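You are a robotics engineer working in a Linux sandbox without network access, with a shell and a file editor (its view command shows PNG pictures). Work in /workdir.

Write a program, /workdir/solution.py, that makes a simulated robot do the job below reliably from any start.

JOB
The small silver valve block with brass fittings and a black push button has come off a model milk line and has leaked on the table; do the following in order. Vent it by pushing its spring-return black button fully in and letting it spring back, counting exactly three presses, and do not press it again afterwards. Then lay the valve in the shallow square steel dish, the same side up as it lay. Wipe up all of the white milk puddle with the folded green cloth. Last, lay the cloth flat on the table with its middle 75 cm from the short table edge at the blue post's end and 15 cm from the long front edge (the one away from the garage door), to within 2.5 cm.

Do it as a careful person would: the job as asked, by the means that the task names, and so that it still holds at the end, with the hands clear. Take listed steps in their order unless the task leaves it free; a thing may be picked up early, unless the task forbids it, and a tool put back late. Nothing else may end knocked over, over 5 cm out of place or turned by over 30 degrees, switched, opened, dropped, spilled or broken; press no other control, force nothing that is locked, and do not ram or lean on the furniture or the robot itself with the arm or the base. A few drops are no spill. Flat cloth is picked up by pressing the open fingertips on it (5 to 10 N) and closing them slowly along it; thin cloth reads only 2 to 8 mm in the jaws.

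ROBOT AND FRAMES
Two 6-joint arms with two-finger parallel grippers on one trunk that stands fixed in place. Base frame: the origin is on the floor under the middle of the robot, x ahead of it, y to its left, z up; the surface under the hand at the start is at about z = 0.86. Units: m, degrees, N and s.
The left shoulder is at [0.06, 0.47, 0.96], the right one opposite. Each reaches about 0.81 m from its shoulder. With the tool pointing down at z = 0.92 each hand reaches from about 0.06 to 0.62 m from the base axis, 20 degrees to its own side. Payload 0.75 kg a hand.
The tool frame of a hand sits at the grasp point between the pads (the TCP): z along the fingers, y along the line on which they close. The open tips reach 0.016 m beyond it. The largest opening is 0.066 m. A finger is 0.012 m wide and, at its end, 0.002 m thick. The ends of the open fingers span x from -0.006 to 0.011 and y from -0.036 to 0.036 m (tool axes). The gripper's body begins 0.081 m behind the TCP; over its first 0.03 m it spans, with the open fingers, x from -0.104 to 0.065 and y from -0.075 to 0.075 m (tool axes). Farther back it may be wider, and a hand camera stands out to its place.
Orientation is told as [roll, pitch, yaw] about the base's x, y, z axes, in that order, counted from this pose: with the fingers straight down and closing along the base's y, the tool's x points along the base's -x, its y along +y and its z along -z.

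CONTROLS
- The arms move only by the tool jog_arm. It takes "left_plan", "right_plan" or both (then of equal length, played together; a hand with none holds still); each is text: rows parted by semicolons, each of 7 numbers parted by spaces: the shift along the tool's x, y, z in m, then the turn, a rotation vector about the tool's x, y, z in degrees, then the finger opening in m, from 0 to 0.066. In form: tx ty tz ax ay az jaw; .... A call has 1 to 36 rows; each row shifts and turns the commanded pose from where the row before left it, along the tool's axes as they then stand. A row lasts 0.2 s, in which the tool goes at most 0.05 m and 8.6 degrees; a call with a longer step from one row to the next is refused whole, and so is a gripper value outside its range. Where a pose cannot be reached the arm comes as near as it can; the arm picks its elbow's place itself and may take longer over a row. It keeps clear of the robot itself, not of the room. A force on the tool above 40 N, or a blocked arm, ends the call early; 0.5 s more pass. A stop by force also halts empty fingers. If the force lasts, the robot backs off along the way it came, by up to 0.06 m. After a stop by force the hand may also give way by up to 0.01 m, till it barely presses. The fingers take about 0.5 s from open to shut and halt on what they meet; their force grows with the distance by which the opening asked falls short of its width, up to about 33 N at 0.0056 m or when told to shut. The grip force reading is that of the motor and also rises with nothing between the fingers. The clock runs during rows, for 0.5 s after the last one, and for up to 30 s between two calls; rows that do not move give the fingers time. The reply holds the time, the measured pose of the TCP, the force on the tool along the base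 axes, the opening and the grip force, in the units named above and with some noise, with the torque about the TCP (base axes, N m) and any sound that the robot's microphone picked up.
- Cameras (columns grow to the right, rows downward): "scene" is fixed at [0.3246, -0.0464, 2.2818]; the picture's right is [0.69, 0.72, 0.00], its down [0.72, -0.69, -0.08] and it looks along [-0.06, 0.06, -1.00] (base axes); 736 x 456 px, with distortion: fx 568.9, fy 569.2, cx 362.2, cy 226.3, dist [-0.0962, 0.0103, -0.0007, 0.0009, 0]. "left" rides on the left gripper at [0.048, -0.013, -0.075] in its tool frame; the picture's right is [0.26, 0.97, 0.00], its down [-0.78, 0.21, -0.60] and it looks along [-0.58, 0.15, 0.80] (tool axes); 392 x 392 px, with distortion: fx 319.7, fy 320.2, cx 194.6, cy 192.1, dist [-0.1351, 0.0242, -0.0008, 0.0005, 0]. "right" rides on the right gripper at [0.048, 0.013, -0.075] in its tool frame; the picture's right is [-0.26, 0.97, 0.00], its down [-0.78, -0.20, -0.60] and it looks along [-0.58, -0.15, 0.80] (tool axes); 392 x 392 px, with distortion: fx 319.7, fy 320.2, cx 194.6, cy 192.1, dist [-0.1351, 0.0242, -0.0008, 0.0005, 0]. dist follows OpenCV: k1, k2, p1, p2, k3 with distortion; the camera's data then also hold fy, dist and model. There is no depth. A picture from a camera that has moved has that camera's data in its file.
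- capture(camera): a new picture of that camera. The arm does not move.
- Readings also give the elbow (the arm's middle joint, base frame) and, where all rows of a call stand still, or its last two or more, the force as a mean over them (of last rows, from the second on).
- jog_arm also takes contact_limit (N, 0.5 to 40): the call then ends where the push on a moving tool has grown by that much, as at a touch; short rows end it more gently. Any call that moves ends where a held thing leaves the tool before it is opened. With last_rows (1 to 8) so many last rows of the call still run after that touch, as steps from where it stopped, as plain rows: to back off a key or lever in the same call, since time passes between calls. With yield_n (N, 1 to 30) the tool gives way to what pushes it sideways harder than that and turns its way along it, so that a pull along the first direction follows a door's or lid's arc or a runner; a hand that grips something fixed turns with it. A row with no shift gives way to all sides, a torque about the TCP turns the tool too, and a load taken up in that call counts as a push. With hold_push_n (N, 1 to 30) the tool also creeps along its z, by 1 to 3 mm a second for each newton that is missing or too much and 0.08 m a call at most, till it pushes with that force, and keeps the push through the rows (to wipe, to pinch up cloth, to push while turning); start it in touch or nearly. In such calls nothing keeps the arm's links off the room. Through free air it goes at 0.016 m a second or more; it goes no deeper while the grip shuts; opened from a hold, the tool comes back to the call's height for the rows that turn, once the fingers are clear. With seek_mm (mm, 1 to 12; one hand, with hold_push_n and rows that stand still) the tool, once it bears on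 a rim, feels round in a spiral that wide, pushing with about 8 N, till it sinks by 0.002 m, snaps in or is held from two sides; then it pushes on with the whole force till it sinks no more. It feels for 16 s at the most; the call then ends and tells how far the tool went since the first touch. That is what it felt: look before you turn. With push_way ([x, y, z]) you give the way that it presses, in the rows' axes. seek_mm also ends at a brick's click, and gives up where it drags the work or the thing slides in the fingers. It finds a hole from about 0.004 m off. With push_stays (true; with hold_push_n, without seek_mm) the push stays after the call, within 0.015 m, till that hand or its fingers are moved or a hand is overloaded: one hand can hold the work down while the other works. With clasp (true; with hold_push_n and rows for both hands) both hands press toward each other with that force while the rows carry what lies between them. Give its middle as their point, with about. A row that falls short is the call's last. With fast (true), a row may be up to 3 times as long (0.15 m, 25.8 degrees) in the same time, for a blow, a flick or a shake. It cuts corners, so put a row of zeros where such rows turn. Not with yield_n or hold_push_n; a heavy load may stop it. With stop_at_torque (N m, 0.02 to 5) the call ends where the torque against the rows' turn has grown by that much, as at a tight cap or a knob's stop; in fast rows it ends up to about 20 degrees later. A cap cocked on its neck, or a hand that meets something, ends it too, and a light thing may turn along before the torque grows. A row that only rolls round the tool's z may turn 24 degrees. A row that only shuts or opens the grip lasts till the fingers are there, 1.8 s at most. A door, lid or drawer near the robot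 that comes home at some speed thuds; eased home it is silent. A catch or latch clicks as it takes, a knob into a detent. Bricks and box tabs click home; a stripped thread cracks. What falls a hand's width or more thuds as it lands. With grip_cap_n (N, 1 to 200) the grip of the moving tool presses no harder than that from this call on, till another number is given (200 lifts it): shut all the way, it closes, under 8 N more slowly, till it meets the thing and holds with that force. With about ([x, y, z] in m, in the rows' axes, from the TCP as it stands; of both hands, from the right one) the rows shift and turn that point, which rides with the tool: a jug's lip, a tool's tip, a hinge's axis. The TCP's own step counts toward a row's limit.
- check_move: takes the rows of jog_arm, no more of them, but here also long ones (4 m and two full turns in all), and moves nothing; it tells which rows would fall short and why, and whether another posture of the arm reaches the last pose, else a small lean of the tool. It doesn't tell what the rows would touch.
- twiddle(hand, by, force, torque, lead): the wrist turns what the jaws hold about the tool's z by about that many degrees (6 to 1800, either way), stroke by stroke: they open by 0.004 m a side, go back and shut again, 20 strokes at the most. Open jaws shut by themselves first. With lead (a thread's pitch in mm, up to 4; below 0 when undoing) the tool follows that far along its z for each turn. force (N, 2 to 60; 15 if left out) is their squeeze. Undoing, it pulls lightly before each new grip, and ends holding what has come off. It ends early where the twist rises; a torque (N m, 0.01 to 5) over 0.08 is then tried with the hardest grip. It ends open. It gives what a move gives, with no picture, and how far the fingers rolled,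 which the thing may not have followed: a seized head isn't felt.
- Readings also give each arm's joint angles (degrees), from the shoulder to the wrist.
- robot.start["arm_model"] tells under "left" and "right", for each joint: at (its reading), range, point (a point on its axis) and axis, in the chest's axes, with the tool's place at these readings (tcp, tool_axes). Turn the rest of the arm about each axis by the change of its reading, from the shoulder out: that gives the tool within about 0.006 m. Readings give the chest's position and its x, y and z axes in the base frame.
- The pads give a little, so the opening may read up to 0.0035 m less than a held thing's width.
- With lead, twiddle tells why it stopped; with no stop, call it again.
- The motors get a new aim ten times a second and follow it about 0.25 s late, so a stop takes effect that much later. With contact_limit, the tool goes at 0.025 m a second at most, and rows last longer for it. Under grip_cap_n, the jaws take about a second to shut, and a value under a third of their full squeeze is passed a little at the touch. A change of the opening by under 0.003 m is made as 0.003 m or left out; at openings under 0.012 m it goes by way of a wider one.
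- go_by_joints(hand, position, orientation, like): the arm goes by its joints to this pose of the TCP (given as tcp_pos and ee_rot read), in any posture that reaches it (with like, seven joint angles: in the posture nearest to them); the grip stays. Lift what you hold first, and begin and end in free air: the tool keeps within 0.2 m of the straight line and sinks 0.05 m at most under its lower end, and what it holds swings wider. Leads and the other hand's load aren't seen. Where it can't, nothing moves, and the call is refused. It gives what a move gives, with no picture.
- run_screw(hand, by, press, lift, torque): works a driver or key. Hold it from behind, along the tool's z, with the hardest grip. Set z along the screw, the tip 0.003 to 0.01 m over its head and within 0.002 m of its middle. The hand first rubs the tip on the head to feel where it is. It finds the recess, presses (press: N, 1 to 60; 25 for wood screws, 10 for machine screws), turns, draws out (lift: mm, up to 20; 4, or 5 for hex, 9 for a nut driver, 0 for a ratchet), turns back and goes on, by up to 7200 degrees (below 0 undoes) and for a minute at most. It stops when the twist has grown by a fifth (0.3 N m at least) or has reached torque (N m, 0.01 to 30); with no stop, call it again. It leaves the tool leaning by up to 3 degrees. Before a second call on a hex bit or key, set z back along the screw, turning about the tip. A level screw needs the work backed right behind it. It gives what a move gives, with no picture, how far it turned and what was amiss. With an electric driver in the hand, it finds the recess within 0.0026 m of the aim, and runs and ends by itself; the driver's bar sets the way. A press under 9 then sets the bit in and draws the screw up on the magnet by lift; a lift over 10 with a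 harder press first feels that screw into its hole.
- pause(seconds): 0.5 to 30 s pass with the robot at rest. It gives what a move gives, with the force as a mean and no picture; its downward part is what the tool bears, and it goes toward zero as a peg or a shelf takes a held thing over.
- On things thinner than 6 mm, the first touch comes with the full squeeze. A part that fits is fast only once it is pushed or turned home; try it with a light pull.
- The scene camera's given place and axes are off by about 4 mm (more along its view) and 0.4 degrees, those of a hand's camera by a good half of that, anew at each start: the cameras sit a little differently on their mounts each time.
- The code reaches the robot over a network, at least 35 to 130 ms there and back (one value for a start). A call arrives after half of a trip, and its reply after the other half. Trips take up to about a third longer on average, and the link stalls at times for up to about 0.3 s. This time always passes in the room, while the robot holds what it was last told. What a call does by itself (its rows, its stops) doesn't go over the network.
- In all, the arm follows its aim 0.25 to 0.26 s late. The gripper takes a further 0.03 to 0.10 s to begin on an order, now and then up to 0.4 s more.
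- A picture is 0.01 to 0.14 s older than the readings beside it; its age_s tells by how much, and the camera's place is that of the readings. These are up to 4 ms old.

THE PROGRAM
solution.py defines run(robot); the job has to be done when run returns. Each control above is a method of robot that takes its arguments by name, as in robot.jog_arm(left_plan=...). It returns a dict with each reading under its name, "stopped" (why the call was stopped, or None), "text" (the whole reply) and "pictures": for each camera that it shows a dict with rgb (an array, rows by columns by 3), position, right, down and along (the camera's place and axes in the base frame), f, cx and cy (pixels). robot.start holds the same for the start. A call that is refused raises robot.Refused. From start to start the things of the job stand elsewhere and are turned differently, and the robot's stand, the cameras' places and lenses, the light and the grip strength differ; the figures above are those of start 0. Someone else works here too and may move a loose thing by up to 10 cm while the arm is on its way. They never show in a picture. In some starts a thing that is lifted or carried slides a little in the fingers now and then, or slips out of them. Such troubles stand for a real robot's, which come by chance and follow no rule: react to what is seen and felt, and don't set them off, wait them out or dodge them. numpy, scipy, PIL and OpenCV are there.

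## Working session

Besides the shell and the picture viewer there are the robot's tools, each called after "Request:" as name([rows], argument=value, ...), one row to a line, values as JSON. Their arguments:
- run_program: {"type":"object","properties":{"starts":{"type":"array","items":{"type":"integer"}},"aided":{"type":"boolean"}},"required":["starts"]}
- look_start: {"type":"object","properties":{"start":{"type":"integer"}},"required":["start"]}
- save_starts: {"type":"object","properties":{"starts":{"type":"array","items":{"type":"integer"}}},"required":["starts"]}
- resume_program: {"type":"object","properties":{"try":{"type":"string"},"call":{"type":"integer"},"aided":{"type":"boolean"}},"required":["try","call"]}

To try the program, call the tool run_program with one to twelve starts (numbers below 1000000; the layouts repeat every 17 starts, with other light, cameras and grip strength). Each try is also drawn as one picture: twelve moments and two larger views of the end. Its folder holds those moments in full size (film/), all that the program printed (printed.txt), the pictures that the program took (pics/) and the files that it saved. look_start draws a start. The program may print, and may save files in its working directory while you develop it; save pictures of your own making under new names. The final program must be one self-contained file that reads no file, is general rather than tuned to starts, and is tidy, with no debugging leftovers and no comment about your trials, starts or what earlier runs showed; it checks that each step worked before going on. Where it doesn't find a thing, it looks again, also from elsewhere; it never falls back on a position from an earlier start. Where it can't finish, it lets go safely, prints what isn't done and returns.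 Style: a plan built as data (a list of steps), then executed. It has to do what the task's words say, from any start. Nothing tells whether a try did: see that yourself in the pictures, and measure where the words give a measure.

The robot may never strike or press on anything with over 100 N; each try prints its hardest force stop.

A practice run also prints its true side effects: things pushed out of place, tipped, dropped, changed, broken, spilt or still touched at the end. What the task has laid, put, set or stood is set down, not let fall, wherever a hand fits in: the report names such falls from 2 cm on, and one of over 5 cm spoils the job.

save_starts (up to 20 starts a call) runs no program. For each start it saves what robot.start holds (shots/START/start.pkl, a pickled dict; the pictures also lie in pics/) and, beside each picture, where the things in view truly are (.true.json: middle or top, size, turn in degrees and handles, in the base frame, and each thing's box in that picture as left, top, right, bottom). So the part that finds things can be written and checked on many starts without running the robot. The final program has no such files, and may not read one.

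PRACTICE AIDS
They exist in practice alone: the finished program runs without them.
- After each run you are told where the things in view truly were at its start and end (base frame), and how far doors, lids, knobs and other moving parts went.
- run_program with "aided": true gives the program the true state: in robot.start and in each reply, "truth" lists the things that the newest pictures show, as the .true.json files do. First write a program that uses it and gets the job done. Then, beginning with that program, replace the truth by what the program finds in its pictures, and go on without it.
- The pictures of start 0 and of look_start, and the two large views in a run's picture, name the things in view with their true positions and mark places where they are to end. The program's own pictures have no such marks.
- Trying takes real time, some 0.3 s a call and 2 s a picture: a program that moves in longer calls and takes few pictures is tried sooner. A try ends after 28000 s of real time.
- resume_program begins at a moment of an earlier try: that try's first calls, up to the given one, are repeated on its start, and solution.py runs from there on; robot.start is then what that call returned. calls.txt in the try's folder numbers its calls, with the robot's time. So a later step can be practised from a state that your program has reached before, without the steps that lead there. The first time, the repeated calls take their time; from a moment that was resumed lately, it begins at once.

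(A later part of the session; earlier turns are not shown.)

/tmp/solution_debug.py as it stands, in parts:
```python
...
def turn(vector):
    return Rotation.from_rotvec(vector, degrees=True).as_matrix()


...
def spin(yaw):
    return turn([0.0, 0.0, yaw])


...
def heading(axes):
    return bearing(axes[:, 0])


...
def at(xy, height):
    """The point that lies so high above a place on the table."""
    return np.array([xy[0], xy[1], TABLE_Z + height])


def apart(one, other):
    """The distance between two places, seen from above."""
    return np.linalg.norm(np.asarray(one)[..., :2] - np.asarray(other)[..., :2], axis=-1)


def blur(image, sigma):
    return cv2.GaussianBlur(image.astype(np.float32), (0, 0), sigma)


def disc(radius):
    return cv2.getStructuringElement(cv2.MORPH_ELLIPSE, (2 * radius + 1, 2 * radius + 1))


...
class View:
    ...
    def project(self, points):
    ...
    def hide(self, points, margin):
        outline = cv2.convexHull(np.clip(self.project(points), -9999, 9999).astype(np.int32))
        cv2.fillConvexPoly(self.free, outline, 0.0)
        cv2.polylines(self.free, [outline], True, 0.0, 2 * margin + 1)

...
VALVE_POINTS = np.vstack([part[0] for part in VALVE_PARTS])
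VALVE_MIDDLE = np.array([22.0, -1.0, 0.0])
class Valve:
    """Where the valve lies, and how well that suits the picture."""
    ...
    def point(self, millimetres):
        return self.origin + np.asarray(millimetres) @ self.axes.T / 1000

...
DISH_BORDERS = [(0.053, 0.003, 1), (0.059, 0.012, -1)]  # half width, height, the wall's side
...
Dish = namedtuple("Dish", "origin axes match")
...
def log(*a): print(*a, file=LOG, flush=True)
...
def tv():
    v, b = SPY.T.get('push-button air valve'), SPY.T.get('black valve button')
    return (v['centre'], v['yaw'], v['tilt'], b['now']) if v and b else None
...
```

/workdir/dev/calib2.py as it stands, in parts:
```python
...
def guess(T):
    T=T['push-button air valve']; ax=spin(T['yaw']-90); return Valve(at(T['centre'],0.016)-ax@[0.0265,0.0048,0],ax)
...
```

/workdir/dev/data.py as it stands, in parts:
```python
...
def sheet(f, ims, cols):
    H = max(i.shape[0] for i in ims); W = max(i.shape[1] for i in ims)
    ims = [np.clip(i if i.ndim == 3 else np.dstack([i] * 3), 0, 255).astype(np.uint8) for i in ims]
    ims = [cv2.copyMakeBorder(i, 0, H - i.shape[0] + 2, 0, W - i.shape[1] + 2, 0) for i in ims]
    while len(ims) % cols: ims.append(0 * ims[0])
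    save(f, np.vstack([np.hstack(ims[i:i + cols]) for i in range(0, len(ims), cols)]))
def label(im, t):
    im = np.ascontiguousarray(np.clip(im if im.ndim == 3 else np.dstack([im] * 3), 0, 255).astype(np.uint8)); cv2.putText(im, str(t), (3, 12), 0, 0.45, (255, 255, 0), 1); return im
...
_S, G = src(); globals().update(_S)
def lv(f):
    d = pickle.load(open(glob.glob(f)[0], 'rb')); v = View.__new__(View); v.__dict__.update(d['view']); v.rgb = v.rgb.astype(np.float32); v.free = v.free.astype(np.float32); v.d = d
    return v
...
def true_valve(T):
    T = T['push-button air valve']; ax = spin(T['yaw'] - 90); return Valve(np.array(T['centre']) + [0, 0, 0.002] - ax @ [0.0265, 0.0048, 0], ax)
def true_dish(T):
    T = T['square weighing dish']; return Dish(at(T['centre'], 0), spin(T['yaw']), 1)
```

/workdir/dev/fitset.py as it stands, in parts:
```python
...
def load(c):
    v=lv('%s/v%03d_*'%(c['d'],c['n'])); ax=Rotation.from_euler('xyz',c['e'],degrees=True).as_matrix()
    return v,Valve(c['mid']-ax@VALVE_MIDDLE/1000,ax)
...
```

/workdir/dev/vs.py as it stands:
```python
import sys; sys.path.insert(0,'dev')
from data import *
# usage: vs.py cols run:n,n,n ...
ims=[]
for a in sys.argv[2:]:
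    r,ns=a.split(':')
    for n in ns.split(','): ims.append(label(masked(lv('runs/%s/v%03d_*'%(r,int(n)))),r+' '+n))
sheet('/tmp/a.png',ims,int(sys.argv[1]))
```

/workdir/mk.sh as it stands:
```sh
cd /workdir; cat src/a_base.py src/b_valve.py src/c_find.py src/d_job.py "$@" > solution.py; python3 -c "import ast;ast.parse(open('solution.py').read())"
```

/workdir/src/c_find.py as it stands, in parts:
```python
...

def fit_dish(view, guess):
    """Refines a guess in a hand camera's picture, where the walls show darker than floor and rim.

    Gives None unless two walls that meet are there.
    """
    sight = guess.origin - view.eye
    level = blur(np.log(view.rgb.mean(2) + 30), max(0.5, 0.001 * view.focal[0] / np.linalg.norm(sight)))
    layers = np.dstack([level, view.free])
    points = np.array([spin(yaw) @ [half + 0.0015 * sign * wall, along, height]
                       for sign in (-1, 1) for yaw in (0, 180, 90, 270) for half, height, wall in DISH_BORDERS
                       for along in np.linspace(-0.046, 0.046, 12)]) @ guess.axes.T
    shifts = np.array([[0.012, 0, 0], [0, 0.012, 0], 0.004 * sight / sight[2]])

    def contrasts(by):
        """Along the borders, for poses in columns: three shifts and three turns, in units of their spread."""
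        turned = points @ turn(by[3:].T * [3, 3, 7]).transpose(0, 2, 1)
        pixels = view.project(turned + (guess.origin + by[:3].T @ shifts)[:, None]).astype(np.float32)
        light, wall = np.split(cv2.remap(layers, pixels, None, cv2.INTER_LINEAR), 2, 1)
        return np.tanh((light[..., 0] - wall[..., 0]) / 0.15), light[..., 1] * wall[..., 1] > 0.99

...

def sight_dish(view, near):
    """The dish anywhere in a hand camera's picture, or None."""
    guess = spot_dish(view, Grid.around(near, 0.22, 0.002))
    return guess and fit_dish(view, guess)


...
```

View /tmp/a.png

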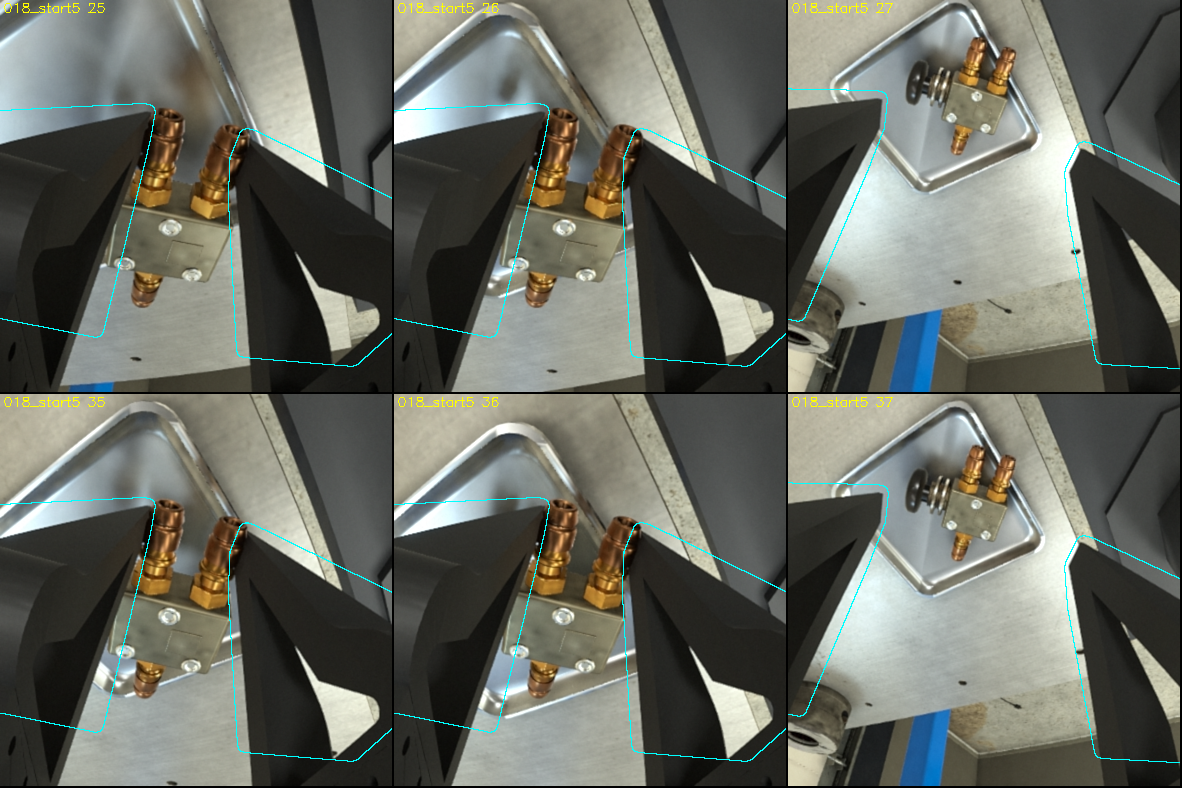

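```bash
cd /workdir && cat dev/data.py && cat > /tmp/ov.py <<'EOF'
import sys; sys.path.insert(0,'dev')
from data import *
def draw(v, d, col):
    im = v if isinstance(v, np.ndarray) else None
ims=[]
for n,o,e in [(25,[0.2387,0.3544,0.8613],[-1.3,-0.2,2.7]),(26,[0.2328,0.3545,0.8615],[-2.2,3.4,1.3]),(34,[0.2394,0.3535,0.8603],[-3.1,2,2.2])]:
    v=lv('runs/018_start5/v%03d_*'%n); im=np.ascontiguousarray(v.rgb.astype(np.uint8))
    R=Rotation.from_euler('xyz',e,degrees=True).as_matrix()
    for half,h,_ in DISH_BORDERS:
        P=np.array([[half,half,h],[half,-half,h],[-half,-half,h],[-half,half,h]])@R.T+o
        cv2.polylines(im,[v.project(P).astype(np.int32)],True,(255,0,0),1)
    ims.append(im)
sheet('/tmp/a.png',ims,3)
EOF
python3 /tmp/ov.py
```

```text
import pickle, json, glob, numpy as np, cv2
np.set_printoptions(precision=4, suppress=True, linewidth=190)
def shot(s):
    d = pickle.load(open(f'shots/{s}/start.pkl', 'rb'))
    T = {}
    for k in (s, s % 17, s % 17 + 17):
        for cam in ('left', 'right', 'scene'):
            t = json.load(open(f'shots/{k}/pics/000_{cam}.true.json')); t = t if isinstance(t, list) else t.get('things', t)
            for x in t: T.setdefault(x['name'], x)
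    return d['pictures']['scene'], T
def save(f, im): cv2.imwrite(f, cv2.cvtColor(np.clip(im, 0, 255).astype(np.uint8), cv2.COLOR_RGB2BGR))
def sheet(f, ims, cols):
    H = max(i.shape[0] for i in ims); W = max(i.shape[1] for i in ims)
    ims = [np.clip(i if i.ndim == 3 else np.dstack([i] * 3), 0, 255).astype(np.uint8) for i in ims]
    ims = [cv2.copyMakeBorder(i, 0, H - i.shape[0] + 2, 0, W - i.shape[1] + 2, 0) for i in ims]
    while len(ims) % cols: ims.append(0 * ims[0])
    save(f, np.vstack([np.hstack(ims[i:i + cols]) for i in range(0, len(ims), cols)]))
def label(im, t):
    im = np.ascontiguousarray(np.clip(im if im.ndim == 3 else np.dstack([im] * 3), 0, 255).astype(np.uint8)); cv2.putText(im, str(t), (3, 12), 0, 0.45, (255, 255, 0), 1); return im
def src():
    g = {'__name__': 'data'}
    for f in 'a_base b_valve c_find d_job'.split(): exec(compile(open(f'/workdir/src/{f}.py').read(), f, 'exec'), g)
    return {k: v for k, v in g.items() if not k.startswith('__')}, g
_S, G = src(); globals().update(_S)
def lv(f):
    d = pickle.load(open(glob.glob(f)[0], 'rb')); v = View.__new__(View); v.__dict__.update(d['view']); v.rgb = v.rgb.astype(np.float32); v.free = v.free.astype(np.float32); v.d = d
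    return v
def masked(v):
    im = v.rgb.copy(); e = cv2.morphologyEx(v.free, cv2.MORPH_GRADIENT, np.ones((2, 2))) > 0.5; im[e] = (0, 255, 255); return im
def erot(R): return Rotation.from_matrix(R).as_euler('xyz', degrees=True).round(1)
def draw_dish(im, v, d, col=(255, 0, 0)):
    for a, z, _ in DISH_BORDERS:
        P = d.origin + np.array([[a, a, z], [a, -a, z], [-a, -a, z], [-a, a, z], [a, a, z]]) @ d.axes.T
        for u in v.project(np.vstack([np.linspace(p, q, 12) for p, q in zip(P, P[1:])])): cv2.circle(im, tuple(int(k) for k in np.round(u)), 1, col, -1)
    return im
def true_valve(T):
    T = T['push-button air valve']; ax = spin(T['yaw'] - 90); return Valve(np.array(T['centre']) + [0, 0, 0.002] - ax @ [0.0265, 0.0048, 0], ax)
def true_dish(T):
    T = T['square weighing dish']; return Dish(at(T['centre'], 0), spin(T['yaw']), 1)
```

View /tmp/a.png

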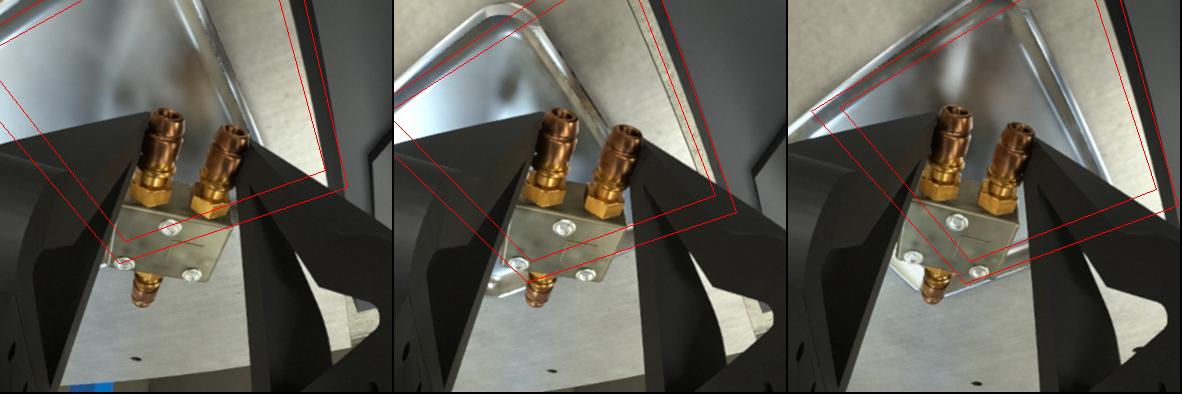

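```bash
cd /workdir && nproc && cat > dev/dishset.py <<'EOF'
import sys, re; sys.path.insert(0,'dev')
from data import *
def nums(s): return np.array([float(x) for x in s.split()])
def build():
    out=[]
    for f in sorted(glob.glob('runs/01[2-9]_*/log.txt')+glob.glob('runs/02*/log.txt')):
        last=None
        for l in open(f):
            m=re.match(r'\s+valve (\d+) True \[(.*?)\] \[(.*?)\].* w ([\d.]+)',l)
            if m: last=(int(m[1]),nums(m[2])/1000,nums(m[3]),float(m[4]))
            m=re.match(r'\s+dishfit (\d+)',l)
            if m and last and last[0]==int(m[1]):
                try:
                    v=lv(f[:-7]+'v%03d_*'%last[0]); T=v.d['T']; tv,td=true_valve(T),true_dish(T)
                except Exception as e: continue
                ax=Rotation.from_euler('xyz',last[2],degrees=True).as_matrix()
                val=Valve(last[1]-ax@VALVE_MIDDLE/1000,ax)
                R=spin(heading(ax)-heading(tv.axes))
                out.append((f[:-7]+'v%03d_*'%last[0], val.origin, val.axes, val.middle+R@(td.origin-tv.middle), R@td.axes, last[3]))
    return out
if __name__=='__main__':
    S=build(); pickle.dump(S,open('dev/dishset.pkl','wb')); print(len(S), sum(s[5]<0.04 for s in S))
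EOF
python3 dev/dishset.py
```

```text
2
92 61
```

```bash
cd /workdir && cat > dev/dishtest.py <<'EOF'
import sys; sys.path.insert(0,'dev')
from data import *
import data, multiprocessing as mp, time
S=pickle.load(open('dev/dishset.pkl','rb'))
for f in sys.argv[1:]: exec(open(f).read(), data.G)
OFF=[(0,0),(-0.02,0),(0.02,0),(0,0.02),(0,-0.02),(-0.03,0.01),(-0.06,0),(-0.05,-0.05),(0.0,-0.08),(0,0.07)]
def one(s):
    cv2.setNumThreads(1)
    v=lv(s[0]); val=Valve(s[1],s[2]); v.hide(val.point(VALVE_POINTS),4); r=[]
    for o in OFF:
        d=data.G['fit_dish'](v,Dish(at(s[3][:2]+o,0),s[4],1))
        r.append((np.nan,0) if d is None else (1000*apart(d.origin,s[3]),d.match))
    return r
t=time.time()
with mp.Pool(2) as p: R=np.array(p.map(one,S))
E=R[...,0]; held=np.array([s[5]<0.04 for s in S])
for name,m in (('held',held),('free',~held)):
    print(name,m.sum(),'good',(E[m]<12).sum(0),'wrong',(E[m]>=12).sum(0),'none',np.isnan(E[m]).sum(0),'med %.1f'%np.nanmedian(E[m][:,0]), 'match', np.percentile(R[m][:,0,1],[0,5,25,50]).round(2))
for s,e,r in zip(S,E,R):
    if (e>=12).any() or np.isnan(e[:5]).any(): print(s[0][5:], s[5]<0.04, ' '.join('   --  ' if np.isnan(a) else '%2d/%.2f'%(a,b) for a,b in r))
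print(time.time()-t)
EOF
OMP_NUM_THREADS=1 python3 dev/dishtest.py
```

```text
held 61 good [49 41 55 50 49 28  0  0  0  0] wrong [ 7 15  0  5  7 21 17  2  0  2] none [ 5  5  6  6  5 12 44 59 61 59] med 4.7 match [0.   0.   0.49 0.56]
free 31 good [31 31 31 31 31 30  0  0  0  0] wrong [0 0 0 0 0 1 3 0 0 0] none [ 0  0  0  0  0  0 28 31 31 31] med 2.0 match [0.43 0.56 0.63 0.76]
013_start13/v030_* True  4/0.74  3/0.65  4/0.60  3/0.66  4/0.72  3/0.66    --   60/0.40    --   49/0.38
016_start14/v031_* True  2/0.60 11/0.47  2/0.60  2/0.61  2/0.59 12/0.47    --      --      --      --  
016_start22/v025_* True  3/0.72  3/0.72  3/0.74  3/0.71  3/0.73  4/0.73 34/0.62    --      --      --  
016_start22/v026_* True  3/0.66  4/0.67  3/0.67  3/0.68  3/0.67 35/0.72 36/0.73    --      --      --  
016_start22/v027_* False  2/0.71  2/0.71  2/0.71  2/0.71  2/0.71 30/0.72 30/0.72    --      --      --  
017_start52/v020_* True 11/0.41 13/0.42    --   11/0.41 11/0.42 13/0.42    --      --      --      --  
017_start53/v025_* True  2/0.51  9/0.40 11/0.41  4/0.59  2/0.53 12/0.39    --      --      --      --  
017_start54/v023_* True  3/0.52  4/0.51  3/0.51  4/0.52  3/0.54    --      --      --      --   53/0.36
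017_start59/v025_* True  2/0.81  1/0.81  2/0.80  2/0.79  2/0.81  2/0.79    --   53/0.49    --      --  
018_start0/v025_* True    --      --      --      --      --      --      --      --      --      --  
018_start11/v022_* True    --      --      --      --      --      --      --      --      --      --  
018_start3/v021_* True    --      --      --      --      --      --      --      --      --      --  
018_start3/v029_* True    --      --      --      --    5/0.38    --      --      --      --      --  
018_start5/v025_* True 34/0.54 35/0.57  4/0.57  5/0.56 34/0.50 34/0.56 36/0.61    --      --      --  
018_start5/v026_* True  5/0.70 40/0.77  5/0.69  6/0.70  6/0.70 40/0.76 40/0.76    --      --      --  
018_start5/v034_* True 31/0.66 31/0.66  3/0.57 31/0.66 31/0.65 32/0.65 32/0.65    --      --      --  
018_start5/v035_* True  7/0.61 38/0.71  7/0.61  7/0.63  7/0.61 38/0.71 38/0.72    --      --      --  
018_start5/v036_* True  6/0.54  5/0.54  5/0.53  5/0.54  5/0.54  9/0.54 43/0.47    --      --      --  
018_start5/v037_* False  2/0.64  2/0.64  2/0.63  2/0.64  2/0.63  2/0.64 45/0.36    --      --      --  
018_start5/v044_* True  2/0.48 31/0.67  2/0.49 30/0.67 30/0.68 30/0.65 31/0.64    --      --      --  
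018_start5/v045_* True  7/0.58 36/0.75  7/0.58  7/0.57  7/0.58 36/0.75 37/0.74    --      --      --  
018_start5/v046_* True  6/0.59 38/0.77  6/0.60  6/0.60  6/0.60 38/0.74 38/0.76    --      --      --  
018_start5/v054_* True 27/0.64 28/0.65  4/0.62 27/0.64 27/0.65 27/0.63 28/0.64    --      --      --  
018_start5/v055_* True 32/0.71 32/0.77  7/0.53  7/0.56  7/0.55 32/0.77 33/0.76    --      --      --  
018_start5/v056_* True  7/0.63  7/0.63  7/0.63  7/0.63  7/0.62 40/0.48 39/0.48    --      --      --  
018_start5/v057_* True  7/0.61  7/0.60  6/0.60  6/0.60  6/0.61 40/0.44 40/0.44    --      --      --  
018_start5/v065_* True 23/0.62 25/0.64  3/0.58 23/0.65 24/0.61 25/0.65    --      --      --      --  
018_start5/v066_* True  7/0.57 29/0.73  7/0.58  7/0.58  8/0.56 29/0.74 30/0.74    --      --      --  
018_start5/v074_* True 21/0.76 22/0.76  4/0.67 21/0.75 21/0.76 22/0.75    --      --      --      --  
018_start5/v075_* True  7/0.45 29/0.43  7/0.44  7/0.46  7/0.43 30/0.43    --      --      --      --  
018_start5/v076_* True  8/0.54  9/0.54  8/0.54  8/0.53  8/0.53 21/0.44 32/0.38    --      --      --  
018_start5/v077_* True 25/0.77 25/0.78  1/0.59  3/0.60 25/0.76 25/0.77 27/0.70    --      --      --  
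018_start5/v078_* False  3/0.60  3/0.61  3/0.60  3/0.61  3/0.60  3/0.60 27/0.41    --      --      --  
018_start7/v021_* True    --      --      --      --      --      --      --      --      --      --  
018_start9/v021_* True  5/0.39  5/0.39  5/0.38    --      --    5/0.35    --      --      --      --  
104.36648392677307
```

```bash
cd /workdir && python3 - <<'EOF'
import re
s=open('src/c_find.py').read()
f=s[s.index('def fit_dish'):s.index('def sight_dish')]
for name,k in (('a',0.6),('b',0.8)):
    g=f.replace("    layers = np.dstack([level, view.free])\n","    layers = np.dstack([level, view.free])\n    dim = np.percentile(level, 92) - %s\n"%k).replace("light[..., 0] - wall[..., 0]","light[..., 0] - np.maximum(wall[..., 0], dim)")
    open('/tmp/f%s.py'%name,'w').write(g)
EOF
OMP_NUM_THREADS=1 python3 dev/dishtest.py /tmp/fa.py; OMP_NUM_THREADS=1 python3 dev/dishtest.py /tmp/fb.py | head -2; python3 dev/vs.py 4 018_start0:25 018_start11:22 018_start3:21,29 018_start9:21 017_start52:20 017_start53:25 016_start14:31
```

```text
held 61 good [52 43 46 51 49 30  0  0  0  0] wrong [ 0  6  1  1  0 10 10  1  0  0] none [ 9 12 14  9 12 21 51 60 61 61] med 4.1 match [0.   0.   0.42 0.53]
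free 31 good [31 31 31 30 31 30  0  0  0  0] wrong [0 0 0 0 0 0 0 0 0 0] none [ 0  0  0  1  0  1 31 31 31 31] med 2.0 match [0.44 0.53 0.6  0.71]
012_start0/v031_* False  0/0.60  1/0.61  1/0.60    --    1/0.60    --      --      --      --      --  
013_start24/v034_* True  8/0.44  8/0.43    --    8/0.43  8/0.44  8/0.43    --      --      --      --  
013_start6/v024_* True 11/0.39    --   11/0.39 12/0.39  5/0.43    --      --      --      --      --  
014_start0/v063_* True  7/0.42    --    7/0.43  7/0.42    --      --      --      --      --      --  
014_start0/v064_* True  7/0.54  7/0.54    --    7/0.55    --    7/0.54    --      --      --      --  
016_start16/v018_* True  2/0.65  2/0.66  2/0.63  2/0.64    --    2/0.64    --      --      --      --  
016_start22/v025_* True  4/0.65  3/0.65  3/0.65  3/0.66  3/0.65  3/0.65 34/0.52    --      --      --  
016_start22/v026_* True  3/0.63  4/0.63  3/0.64  4/0.65  3/0.65  3/0.64 34/0.62    --      --      --  
017_start52/v021_* True  2/0.45  2/0.47    --    2/0.45  1/0.45  2/0.45    --      --      --      --  
017_start53/v025_* True  2/0.41  9/0.44 14/0.40 10/0.42  2/0.42    --      --      --      --      --  
017_start53/v026_* True    --      --      --      --      --      --      --      --      --      --  
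017_start54/v022_* True    --      --      --      --    3/0.37    --      --      --      --      --  
017_start54/v023_* True  4/0.41    --    3/0.42  4/0.39  3/0.43    --      --      --      --      --  
017_start55/v024_* True    --      --      --      --      --      --      --      --      --      --  
018_start0/v025_* True    --      --      --      --      --      --      --      --      --      --  
018_start11/v022_* True    --      --      --      --      --      --      --      --      --      --  
018_start11/v028_* True  7/0.44  7/0.44    --    7/0.47    --    7/0.44    --      --      --      --  
018_start3/v021_* True    --      --      --      --      --      --      --      --      --      --  
018_start3/v029_* True    --      --      --      --      --      --      --      --      --      --  
018_start5/v025_* True  4/0.57  4/0.57  4/0.57  4/0.56  4/0.57 35/0.57 36/0.51    --      --      --  
018_start5/v026_* True  5/0.68  6/0.68  5/0.67  6/0.68  5/0.69  5/0.68 41/0.50    --      --      --  
018_start5/v034_* True  3/0.56 32/0.61  3/0.56  3/0.57  3/0.56 32/0.60 32/0.60    --      --      --  
018_start5/v035_* True  7/0.60  7/0.61  7/0.61  7/0.61  7/0.60  7/0.61 40/0.42    --      --      --  
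018_start5/v044_* True  2/0.49 30/0.56  2/0.48  2/0.49  2/0.48 31/0.57    --      --      --      --  
018_start5/v045_* True  8/0.57  8/0.58  8/0.59  7/0.57  7/0.58  7/0.57 37/0.43    --      --      --  
018_start5/v046_* True  7/0.59  6/0.59  6/0.59  6/0.59  6/0.59  7/0.59 39/0.40    --      --      --  
018_start5/v054_* True  4/0.61 28/0.62  4/0.61  4/0.60  4/0.59 28/0.63    --      --      --      --  
018_start5/v055_* True  7/0.54  7/0.55  7/0.54  7/0.58  7/0.56 33/0.46 33/0.46    --      --      --  
018_start5/v056_* True  7/0.61  7/0.61  6/0.61  7/0.61  7/0.61  7/0.61 40/0.42    --      --      --  
018_start5/v065_* True  3/0.58 25/0.60  3/0.58  3/0.59  3/0.58 25/0.61    --      --      --      --  
018_start5/v074_* True  4/0.68  5/0.64  3/0.68  3/0.69  4/0.66 22/0.56    --      --      --      --  
018_start5/v075_* True  7/0.43 30/0.39  7/0.46  7/0.46  7/0.42 30/0.39    --      --      --      --  
018_start5/v076_* True  8/0.53  8/0.54  8/0.53  8/0.54  8/0.52 21/0.44    --      --      --      --  
018_start5/v077_* True  1/0.58 25/0.63  1/0.58  2/0.59  1/0.59 25/0.63    --      --      --      --  
018_start7/v021_* True    --      --      --      --      --      --      --      --      --      --  
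018_start9/v021_* True    --      --      --      --      --      --      --      --      --      --  
018_start9/v029_* True  1/0.46  1/0.47  8/0.48  1/0.44  1/0.45  2/0.45    --   42/0.35    --      --  
018_start9/v030_* True  1/0.50  1/0.50    --    1/0.50  1/0.49    --      --      --      --      --  
118.73575091362
held 61 good [51 42 54 48 47 28  0  0  0  0] wrong [ 5 14  0  6  8 19 17  2  0  0] none [ 5  5  7  7  6 14 44 59 61 61] med 4.4 match [0.   0.   0.46 0.57]
free 31 good [31 31 31 31 31 31  0  0  0  0] wrong [0 0 0 0 0 0 2 0 0 0] none [ 0  0  0  0  0  0 29 31 31 31] med 2.0 match [0.43 0.57 0.63 0.74]
```

View /tmp/a.png

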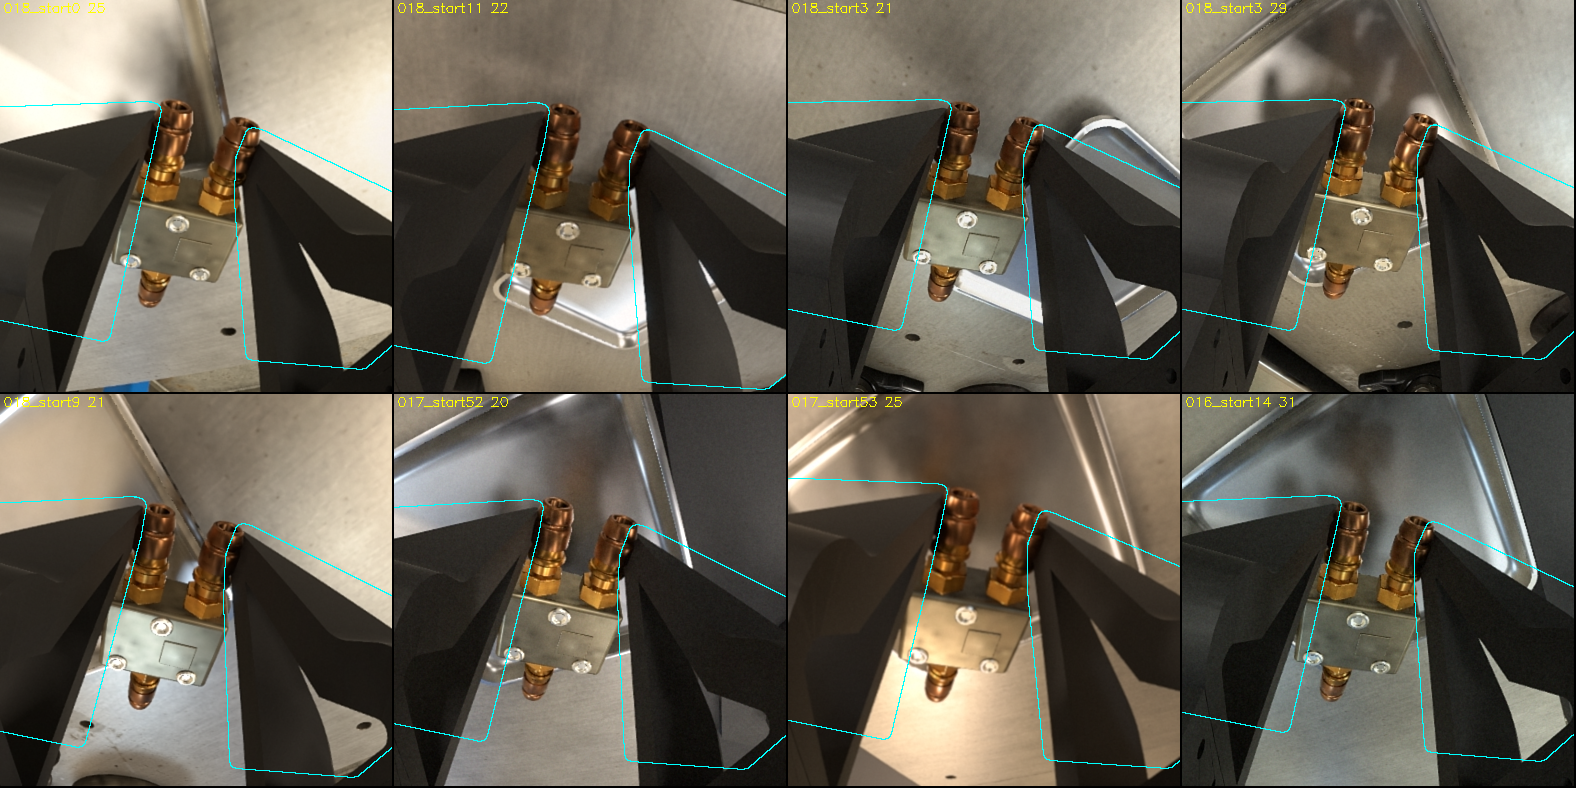

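```bash
cd /workdir && cat > /tmp/fc.py <<'EOF'
def fit_dish(view, guess):
    """Refines a guess in a hand camera's picture, where the walls show darker than the rim and the smooth floor.

    Gives None unless two walls that meet are there.
    """
    sight = guess.origin - view.eye
    per_mm = 0.001 * view.focal[0] / np.linalg.norm(sight)
    level = blur(np.log(view.rgb.mean(2) + 30), max(0.5, per_mm))
    lined = blur(np.clip(np.hypot(*np.gradient(level)) * per_mm / THR - 1, 0, 1), 3 * per_mm)
    layers = np.dstack([level, lined, view.free])
    borders = [spin(yaw) @ [half + 0.0015 * sign * wall, along, height]
               for sign in (-1, 1) for yaw in (0, 180, 90, 270) for half, height, wall in DISH_BORDERS
               for along in np.linspace(-0.046, 0.046, 12)]
    inside = [[x, y, 0.003] for x in np.linspace(-0.04, 0.04, 9) for y in np.linspace(-0.04, 0.04, 9)]
    points = np.array(borders + inside) @ guess.axes.T
    shifts = np.array([[0.012, 0, 0], [0, 0.012, 0], 0.004 * sight / sight[2]])

    def evidence(by):
        """For poses in columns (three shifts and three turns, in units of their spread), along the borders."""
        turned = points @ turn(by[3:].T * [3, 3, 7]).transpose(0, 2, 1)
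        pixels = view.project(turned + (guess.origin + by[:3].T @ shifts)[:, None]).astype(np.float32)
        samples = cv2.remap(layers, pixels, None, cv2.INTER_LINEAR).transpose(2, 0, 1)
        light, wall, floor = np.split(samples, [len(borders) // 2, len(borders)], 2)
        lines = (floor[1] * floor[2]).sum(1, keepdims=True) / (floor[2].sum(1, keepdims=True) + 3)
        return np.tanh((light[0] - wall[0]) / 0.15) - WGT * lines, light[2] * wall[2] > 0.99

    def cost(by):
        contrast, seen = evidence(by)
        return 0.006 * (by ** 2).sum(0) - np.where(seen, contrast, 0.3).mean(1)

    best = optimize.differential_evolution(
        cost, [(-2.7, 2.7)] * 6, strategy="rand1bin", maxiter=150, popsize=40, mutation=0.5,
        recombination=0.9, seed=0, polish=False, vectorized=True, updating="deferred").x
    contrast, seen = np.reshape(evidence(best[:, None]), (2, 2, -1))
    match = ((contrast * seen).sum(1) / (seen.sum(1) + 3)).min()
    return Dish(guess.origin + best[:3] @ shifts, turn(best[3:] * [3, 3, 7]) @ guess.axes, match) if match > 0.2 else None
THR, WGT = 0.03, 2
EOF
OMP_NUM_THREADS=1 python3 dev/dishtest.py /tmp/fc.py
cat > /tmp/ln.py <<'EOF'
import sys; sys.path.insert(0,'dev')
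from data import *
ims=[]
for r,n in [('018_start5',26),('018_start5',34),('018_start3',29),('017_start53',25),('017_start52',20),('017_start55',24),('018_start5',27),('017_start54',22)]:
    v=lv('runs/%s/v%03d_*'%(r,n)); pm=0.32/(0.13 if v.d['width']<0.04 else 0.22)
    level=blur(np.log(v.rgb.mean(2)+30),pm); g=np.hypot(*np.gradient(level))*pm
    im=v.rgb*0.6; im[...,0]+=150*np.clip(g/0.03-1,0,1)*v.free; ims.append(label(im,r))
sheet('/tmp/a.png',ims,4)
EOF
python3 /tmp/ln.py
```

```text
held 61 good [40 32 20 31 28 24  0  0  0  0] wrong [4 5 8 3 6 7 7 1 2 4] none [17 24 33 27 27 30 54 60 59 57] med 4.6 match [0.   0.   0.   0.37]
free 31 good [31 31 31 30 30 29  0  0  0  0] wrong [0 0 0 0 0 0 1 0 2 0] none [ 0  0  0  1  1  2 30 31 29 31] med 1.9 match [0.24 0.41 0.47 0.56]
013_start10/v027_* True  2/0.30    --    2/0.30    --      --      --      --      --      --      --  
013_start10/v028_* True    --      --   45/0.27    --      --      --      --      --      --      --  
013_start13/v029_* True    --      --      --      --    3/0.28    --      --      --   115/0.33 58/0.22
013_start13/v030_* True    --      --      --   48/0.23    --      --      --      --      --   49/0.40
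013_start24/v033_* True  7/0.24    --      --      --      --      --      --      --      --      --  
013_start24/v034_* True    --      --      --      --      --      --      --      --      --      --  
013_start6/v024_* True  6/0.32 47/0.27  6/0.33  6/0.30  6/0.35 48/0.25 50/0.27    --      --      --  
014_start0/v063_* True  7/0.43  7/0.41    --    7/0.41  7/0.43    --      --      --      --      --  
016_start14/v032_* True  2/0.39  2/0.36    --      --      --    2/0.38    --      --      --      --  
016_start15/v032_* True    --      --      --      --   25/0.24    --      --      --      --      --  
016_start15/v033_* True  1/0.54    --    1/0.42    --      --      --      --      --      --      --  
016_start15/v034_* False  5/0.24  5/0.25  5/0.23    --    5/0.26    --      --      --      --      --  
016_start16/v018_* True  2/0.58  2/0.57  2/0.58  2/0.60    --    2/0.59    --      --      --      --  
016_start16/v019_* False  0/0.67  0/0.67  0/0.68  0/0.68    --    0/0.68    --      --      --      --  
016_start22/v025_* True  3/0.44  3/0.42    --      --      --      --      --      --      --      --  
016_start22/v026_* True  4/0.44  4/0.41    --    4/0.48    --   34/0.37 38/0.35    --      --      --  
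016_start22/v027_* False  2/0.56  2/0.56  2/0.57  2/0.57  2/0.53  2/0.56 31/0.29    --      --      --  
017_start52/v020_* True  3/0.31 11/0.26    --    3/0.31  3/0.27 11/0.27    --      --      --      --  
017_start52/v021_* True  9/0.35  9/0.34    --    9/0.38  9/0.35  9/0.37    --      --      --      --  
017_start54/v022_* True    --      --      --      --      --      --      --      --   76/0.24    --  
017_start54/v023_* True    --      --      --      --      --      --      --      --      --      --  
017_start54/v024_* False  1/0.50  2/0.51  1/0.53  2/0.55  2/0.53  2/0.55    --      --   112/0.27    --  
017_start55/v024_* True    --      --      --      --   27/0.25    --      --      --      --      --  
017_start59/v024_* True    --      --      --   40/0.27    --      --      --      --      --   42/0.28
017_start59/v025_* True  2/0.23    --      --      --      --      --      --   58/0.25    --      --  
017_start60/v029_* True  1/0.53  0/0.51    --    1/0.54  1/0.51    --      --      --      --      --  
017_start60/v030_* True  0/0.38    --      --    1/0.41    --      --      --      --      --      --  
018_start0/v025_* True    --      --      --      --      --      --      --      --      --      --  
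018_start0/v034_* True  5/0.42  5/0.44  5/0.40    --    5/0.40    --      --      --      --   64/0.24
018_start11/v022_* True    --      --      --      --      --      --      --      --      --      --  
018_start11/v028_* True 29/0.25  0/0.30 27/0.27  0/0.36 29/0.22    --      --      --      --      --  
018_start11/v029_* True  3/0.36  4/0.33    --    4/0.37    --      --      --      --      --      --  
018_start3/v021_* True  2/0.29    --    3/0.34    --      --      --      --      --      --      --  
018_start3/v029_* True    --      --      --      --      --      --      --      --      --      --  
018_start3/v030_* False  1/0.72  0/0.71  0/0.73  0/0.72  1/0.73  0/0.70    --      --   113/0.27    --  
018_start5/v025_* True  4/0.53 34/0.41  4/0.54  4/0.54  4/0.52 34/0.41 35/0.40    --      --      --  
018_start5/v026_* True  7/0.49  7/0.47    --    6/0.50  5/0.49  6/0.49 41/0.40    --      --      --  
018_start5/v034_* True    --   31/0.28    --      --      --   31/0.27    --      --      --      --  
018_start5/v035_* True  8/0.51  8/0.48  7/0.49  8/0.51  7/0.48  8/0.49 38/0.37    --      --      --  
018_start5/v036_* True  5/0.53  6/0.53    --    5/0.55  6/0.55  6/0.54    --      --      --      --  
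018_start5/v044_* True    --   30/0.36    --      --      --   29/0.35    --      --      --      --  
018_start5/v045_* True  7/0.42  7/0.40    --    7/0.46  7/0.43 36/0.52 36/0.46    --      --      --  
018_start5/v046_* True  6/0.48  8/0.46    --    7/0.49  7/0.47  8/0.46 38/0.46    --      --      --  
018_start5/v054_* True  4/0.39 28/0.30 39/0.27    --    4/0.37 28/0.31    --      --      --      --  
018_start5/v056_* True  7/0.46  7/0.45    --    7/0.48  7/0.46  7/0.45    --      --      --      --  
018_start5/v057_* True  1/0.41  1/0.39 17/0.21  1/0.42  1/0.40  6/0.37    --      --      --      --  
018_start5/v065_* True    --      --   39/0.27    --      --      --      --      --      --      --  
018_start5/v066_* True  7/0.37  7/0.35    --    7/0.41  7/0.34  7/0.34    --      --      --      --  
018_start5/v074_* True 30/0.22  4/0.21 34/0.22    --   31/0.22  4/0.21    --      --      --      --  
018_start5/v076_* True 10/0.44  9/0.38    --   10/0.45  8/0.36  9/0.39    --      --      --      --  
018_start7/v021_* True    --      --      --      --      --      --      --      --      --      --  
018_start7/v029_* True    --      --      --      --      --      --      --      --      --      --  
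018_start7/v030_* True 27/0.23    --   28/0.25    --   27/0.24    --      --      --      --      --  
018_start9/v021_* True  5/0.40  5/0.39  5/0.38  9/0.28    --    5/0.38    --      --      --      --  
018_start9/v029_* True  3/0.25    --   10/0.25    --      --      --      --      --      --      --  
018_start9/v030_* True 26/0.24    --   27/0.27 26/0.23 27/0.23    --      --      --      --      --  
202.18654489517212
```

View /tmp/a.png

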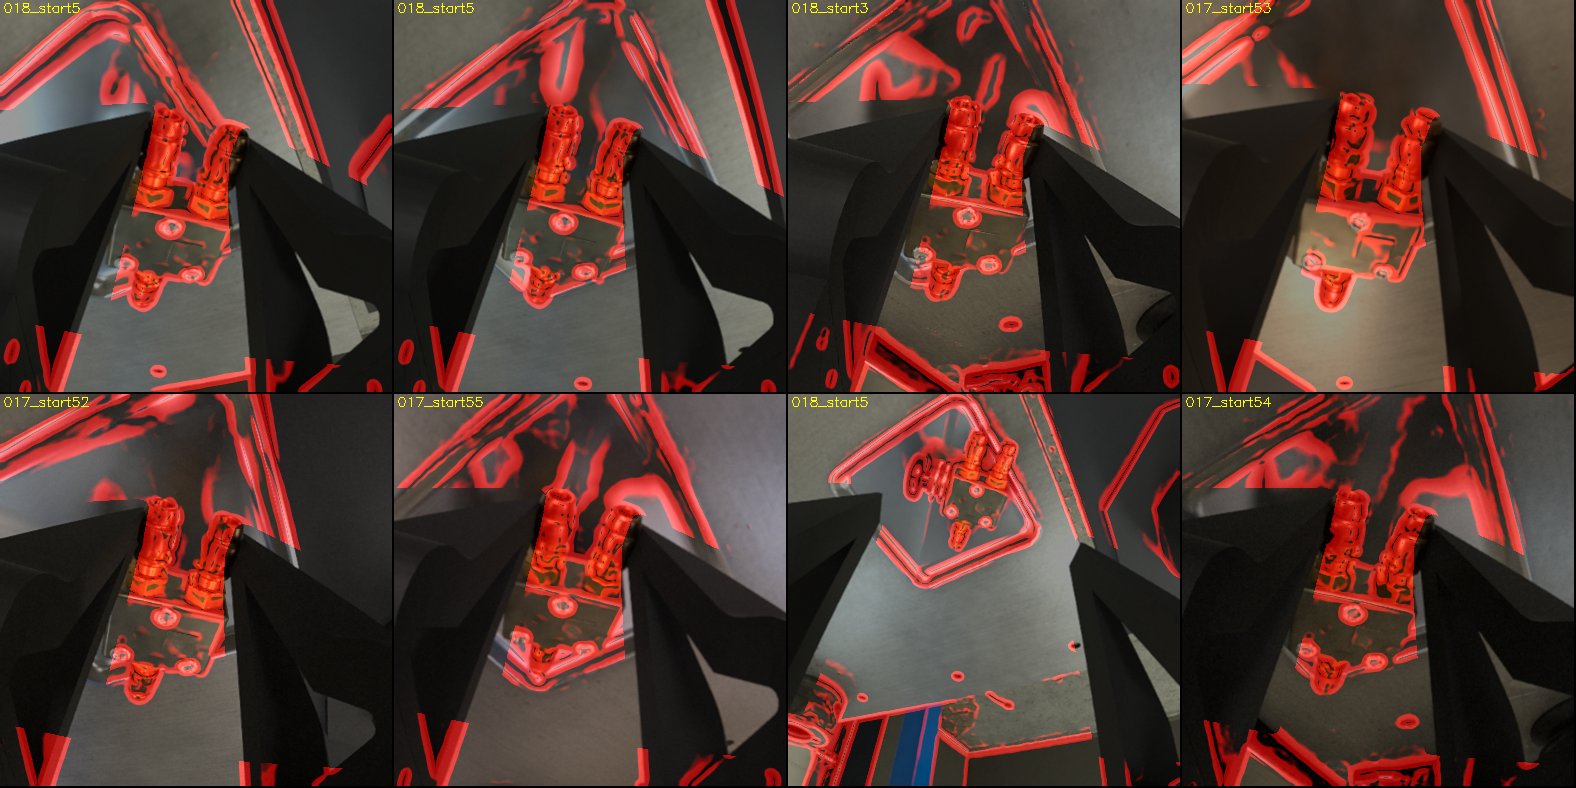

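```bash
cd /workdir && cat > /tmp/st.py <<'EOF'
import sys; sys.path.insert(0,'dev')
from data import *
S=pickle.load(open('dev/dishset.pkl','rb'))
P=np.array([spin(yaw) @ [half + 0.0015 * wall, along, height] for yaw in (0, 180, 90, 270) for half, height, wall in DISH_BORDERS for along in np.linspace(-0.046, 0.046, 12)])
good=[];bad=[]
for s in S:
    v=lv(s[0]); fing=np.median(v.rgb.mean(2)[v.free<0.5]); val=Valve(s[1],s[2]); v.hide(val.point(VALVE_POINTS),4)
    g=blur(v.rgb.mean(2),1.5); top=np.percentile(g,92)
    for o in ([(0,0),(-0.03,0.01)] if 'start5/' in s[0] or 'start22' in s[0] else [(0,0)]):
        d=fit_dish(v,Dish(at(s[3][:2]+o,0),s[4],1))
        if d is None: continue
        px=v.project(d.origin+P@d.axes.T).astype(np.float32)[None]
        w=cv2.remap(g,px,None,1)[0].reshape(4,-1); f=cv2.remap(v.free,px,None,1)[0].reshape(4,-1)>0.99
        m=min(np.median(a[b]) for a,b in zip(w,f) if b.sum()>3)
        (good if apart(d.origin,s[3])<0.012 else bad).append((m,fing,top,m/fing,np.log((m+30)/(top+30))))
for a in (good,bad): print(len(a)); print(np.percentile(a,[0,5,25,50,75,95,100],axis=0).round(2))
EOF
python3 /tmp/st.py
```

```text
88
[[ 57.45  24.   126.88   1.46  -0.91]
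 [ 65.19  28.9  144.16   1.74  -0.81]
 [ 76.39  32.   168.18   2.13  -0.66]
 [ 87.68  37.   179.35   2.37  -0.59]
 [100.26  41.75 203.39   2.59  -0.53]
 [108.64  46.22 225.19   3.38  -0.4 ]
 [141.94  51.67 234.83   3.67  -0.08]]
26
[[ 47.23  34.   156.16   1.28  -0.93]
 [ 51.59  34.25 158.26   1.38  -0.89]
 [ 65.88  36.08 166.65   1.71  -0.78]
 [ 76.24  37.83 172.83   2.01  -0.63]
 [ 86.73  38.67 177.71   2.33  -0.54]
 [101.22  40.33 182.06   2.59  -0.45]
 [106.9   41.67 194.8    2.68  -0.42]]
```

```bash
cd /workdir && cat > /tmp/ln.py <<'EOF'
import sys; sys.path.insert(0,'dev')
from data import *
ims=[]
for r,n in [('018_start5',26),('018_start5',34),('018_start3',29),('017_start53',25),('017_start52',20),('017_start55',24),('018_start5',27),('017_start54',22),('016_start22',25),('016_start22',26),('016_start14',31),('018_start5',75)]:
    v=lv('runs/%s/v%03d_*'%(r,n)); pm=0.32/(0.13 if v.d['width']<0.04 else 0.22)
    level=blur(np.log(v.rgb.mean(2)+30),pm)
    lo,hi=np.percentile(level,[15,85]); rel=(level-lo)/(hi-lo)
    im=v.rgb.copy()
    for t,c in ((0.5,2),(0.4,0)):
        void=cv2.dilate(cv2.erode((rel<t).astype(np.uint8),disc(int(7*pm))),disc(int(10*pm)))
        im[...,c]+=70*void
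    ims.append(label(im,r))
sheet('/tmp/a.png',ims,4)
EOF
python3 /tmp/ln.py
```

```text
(no output)
```

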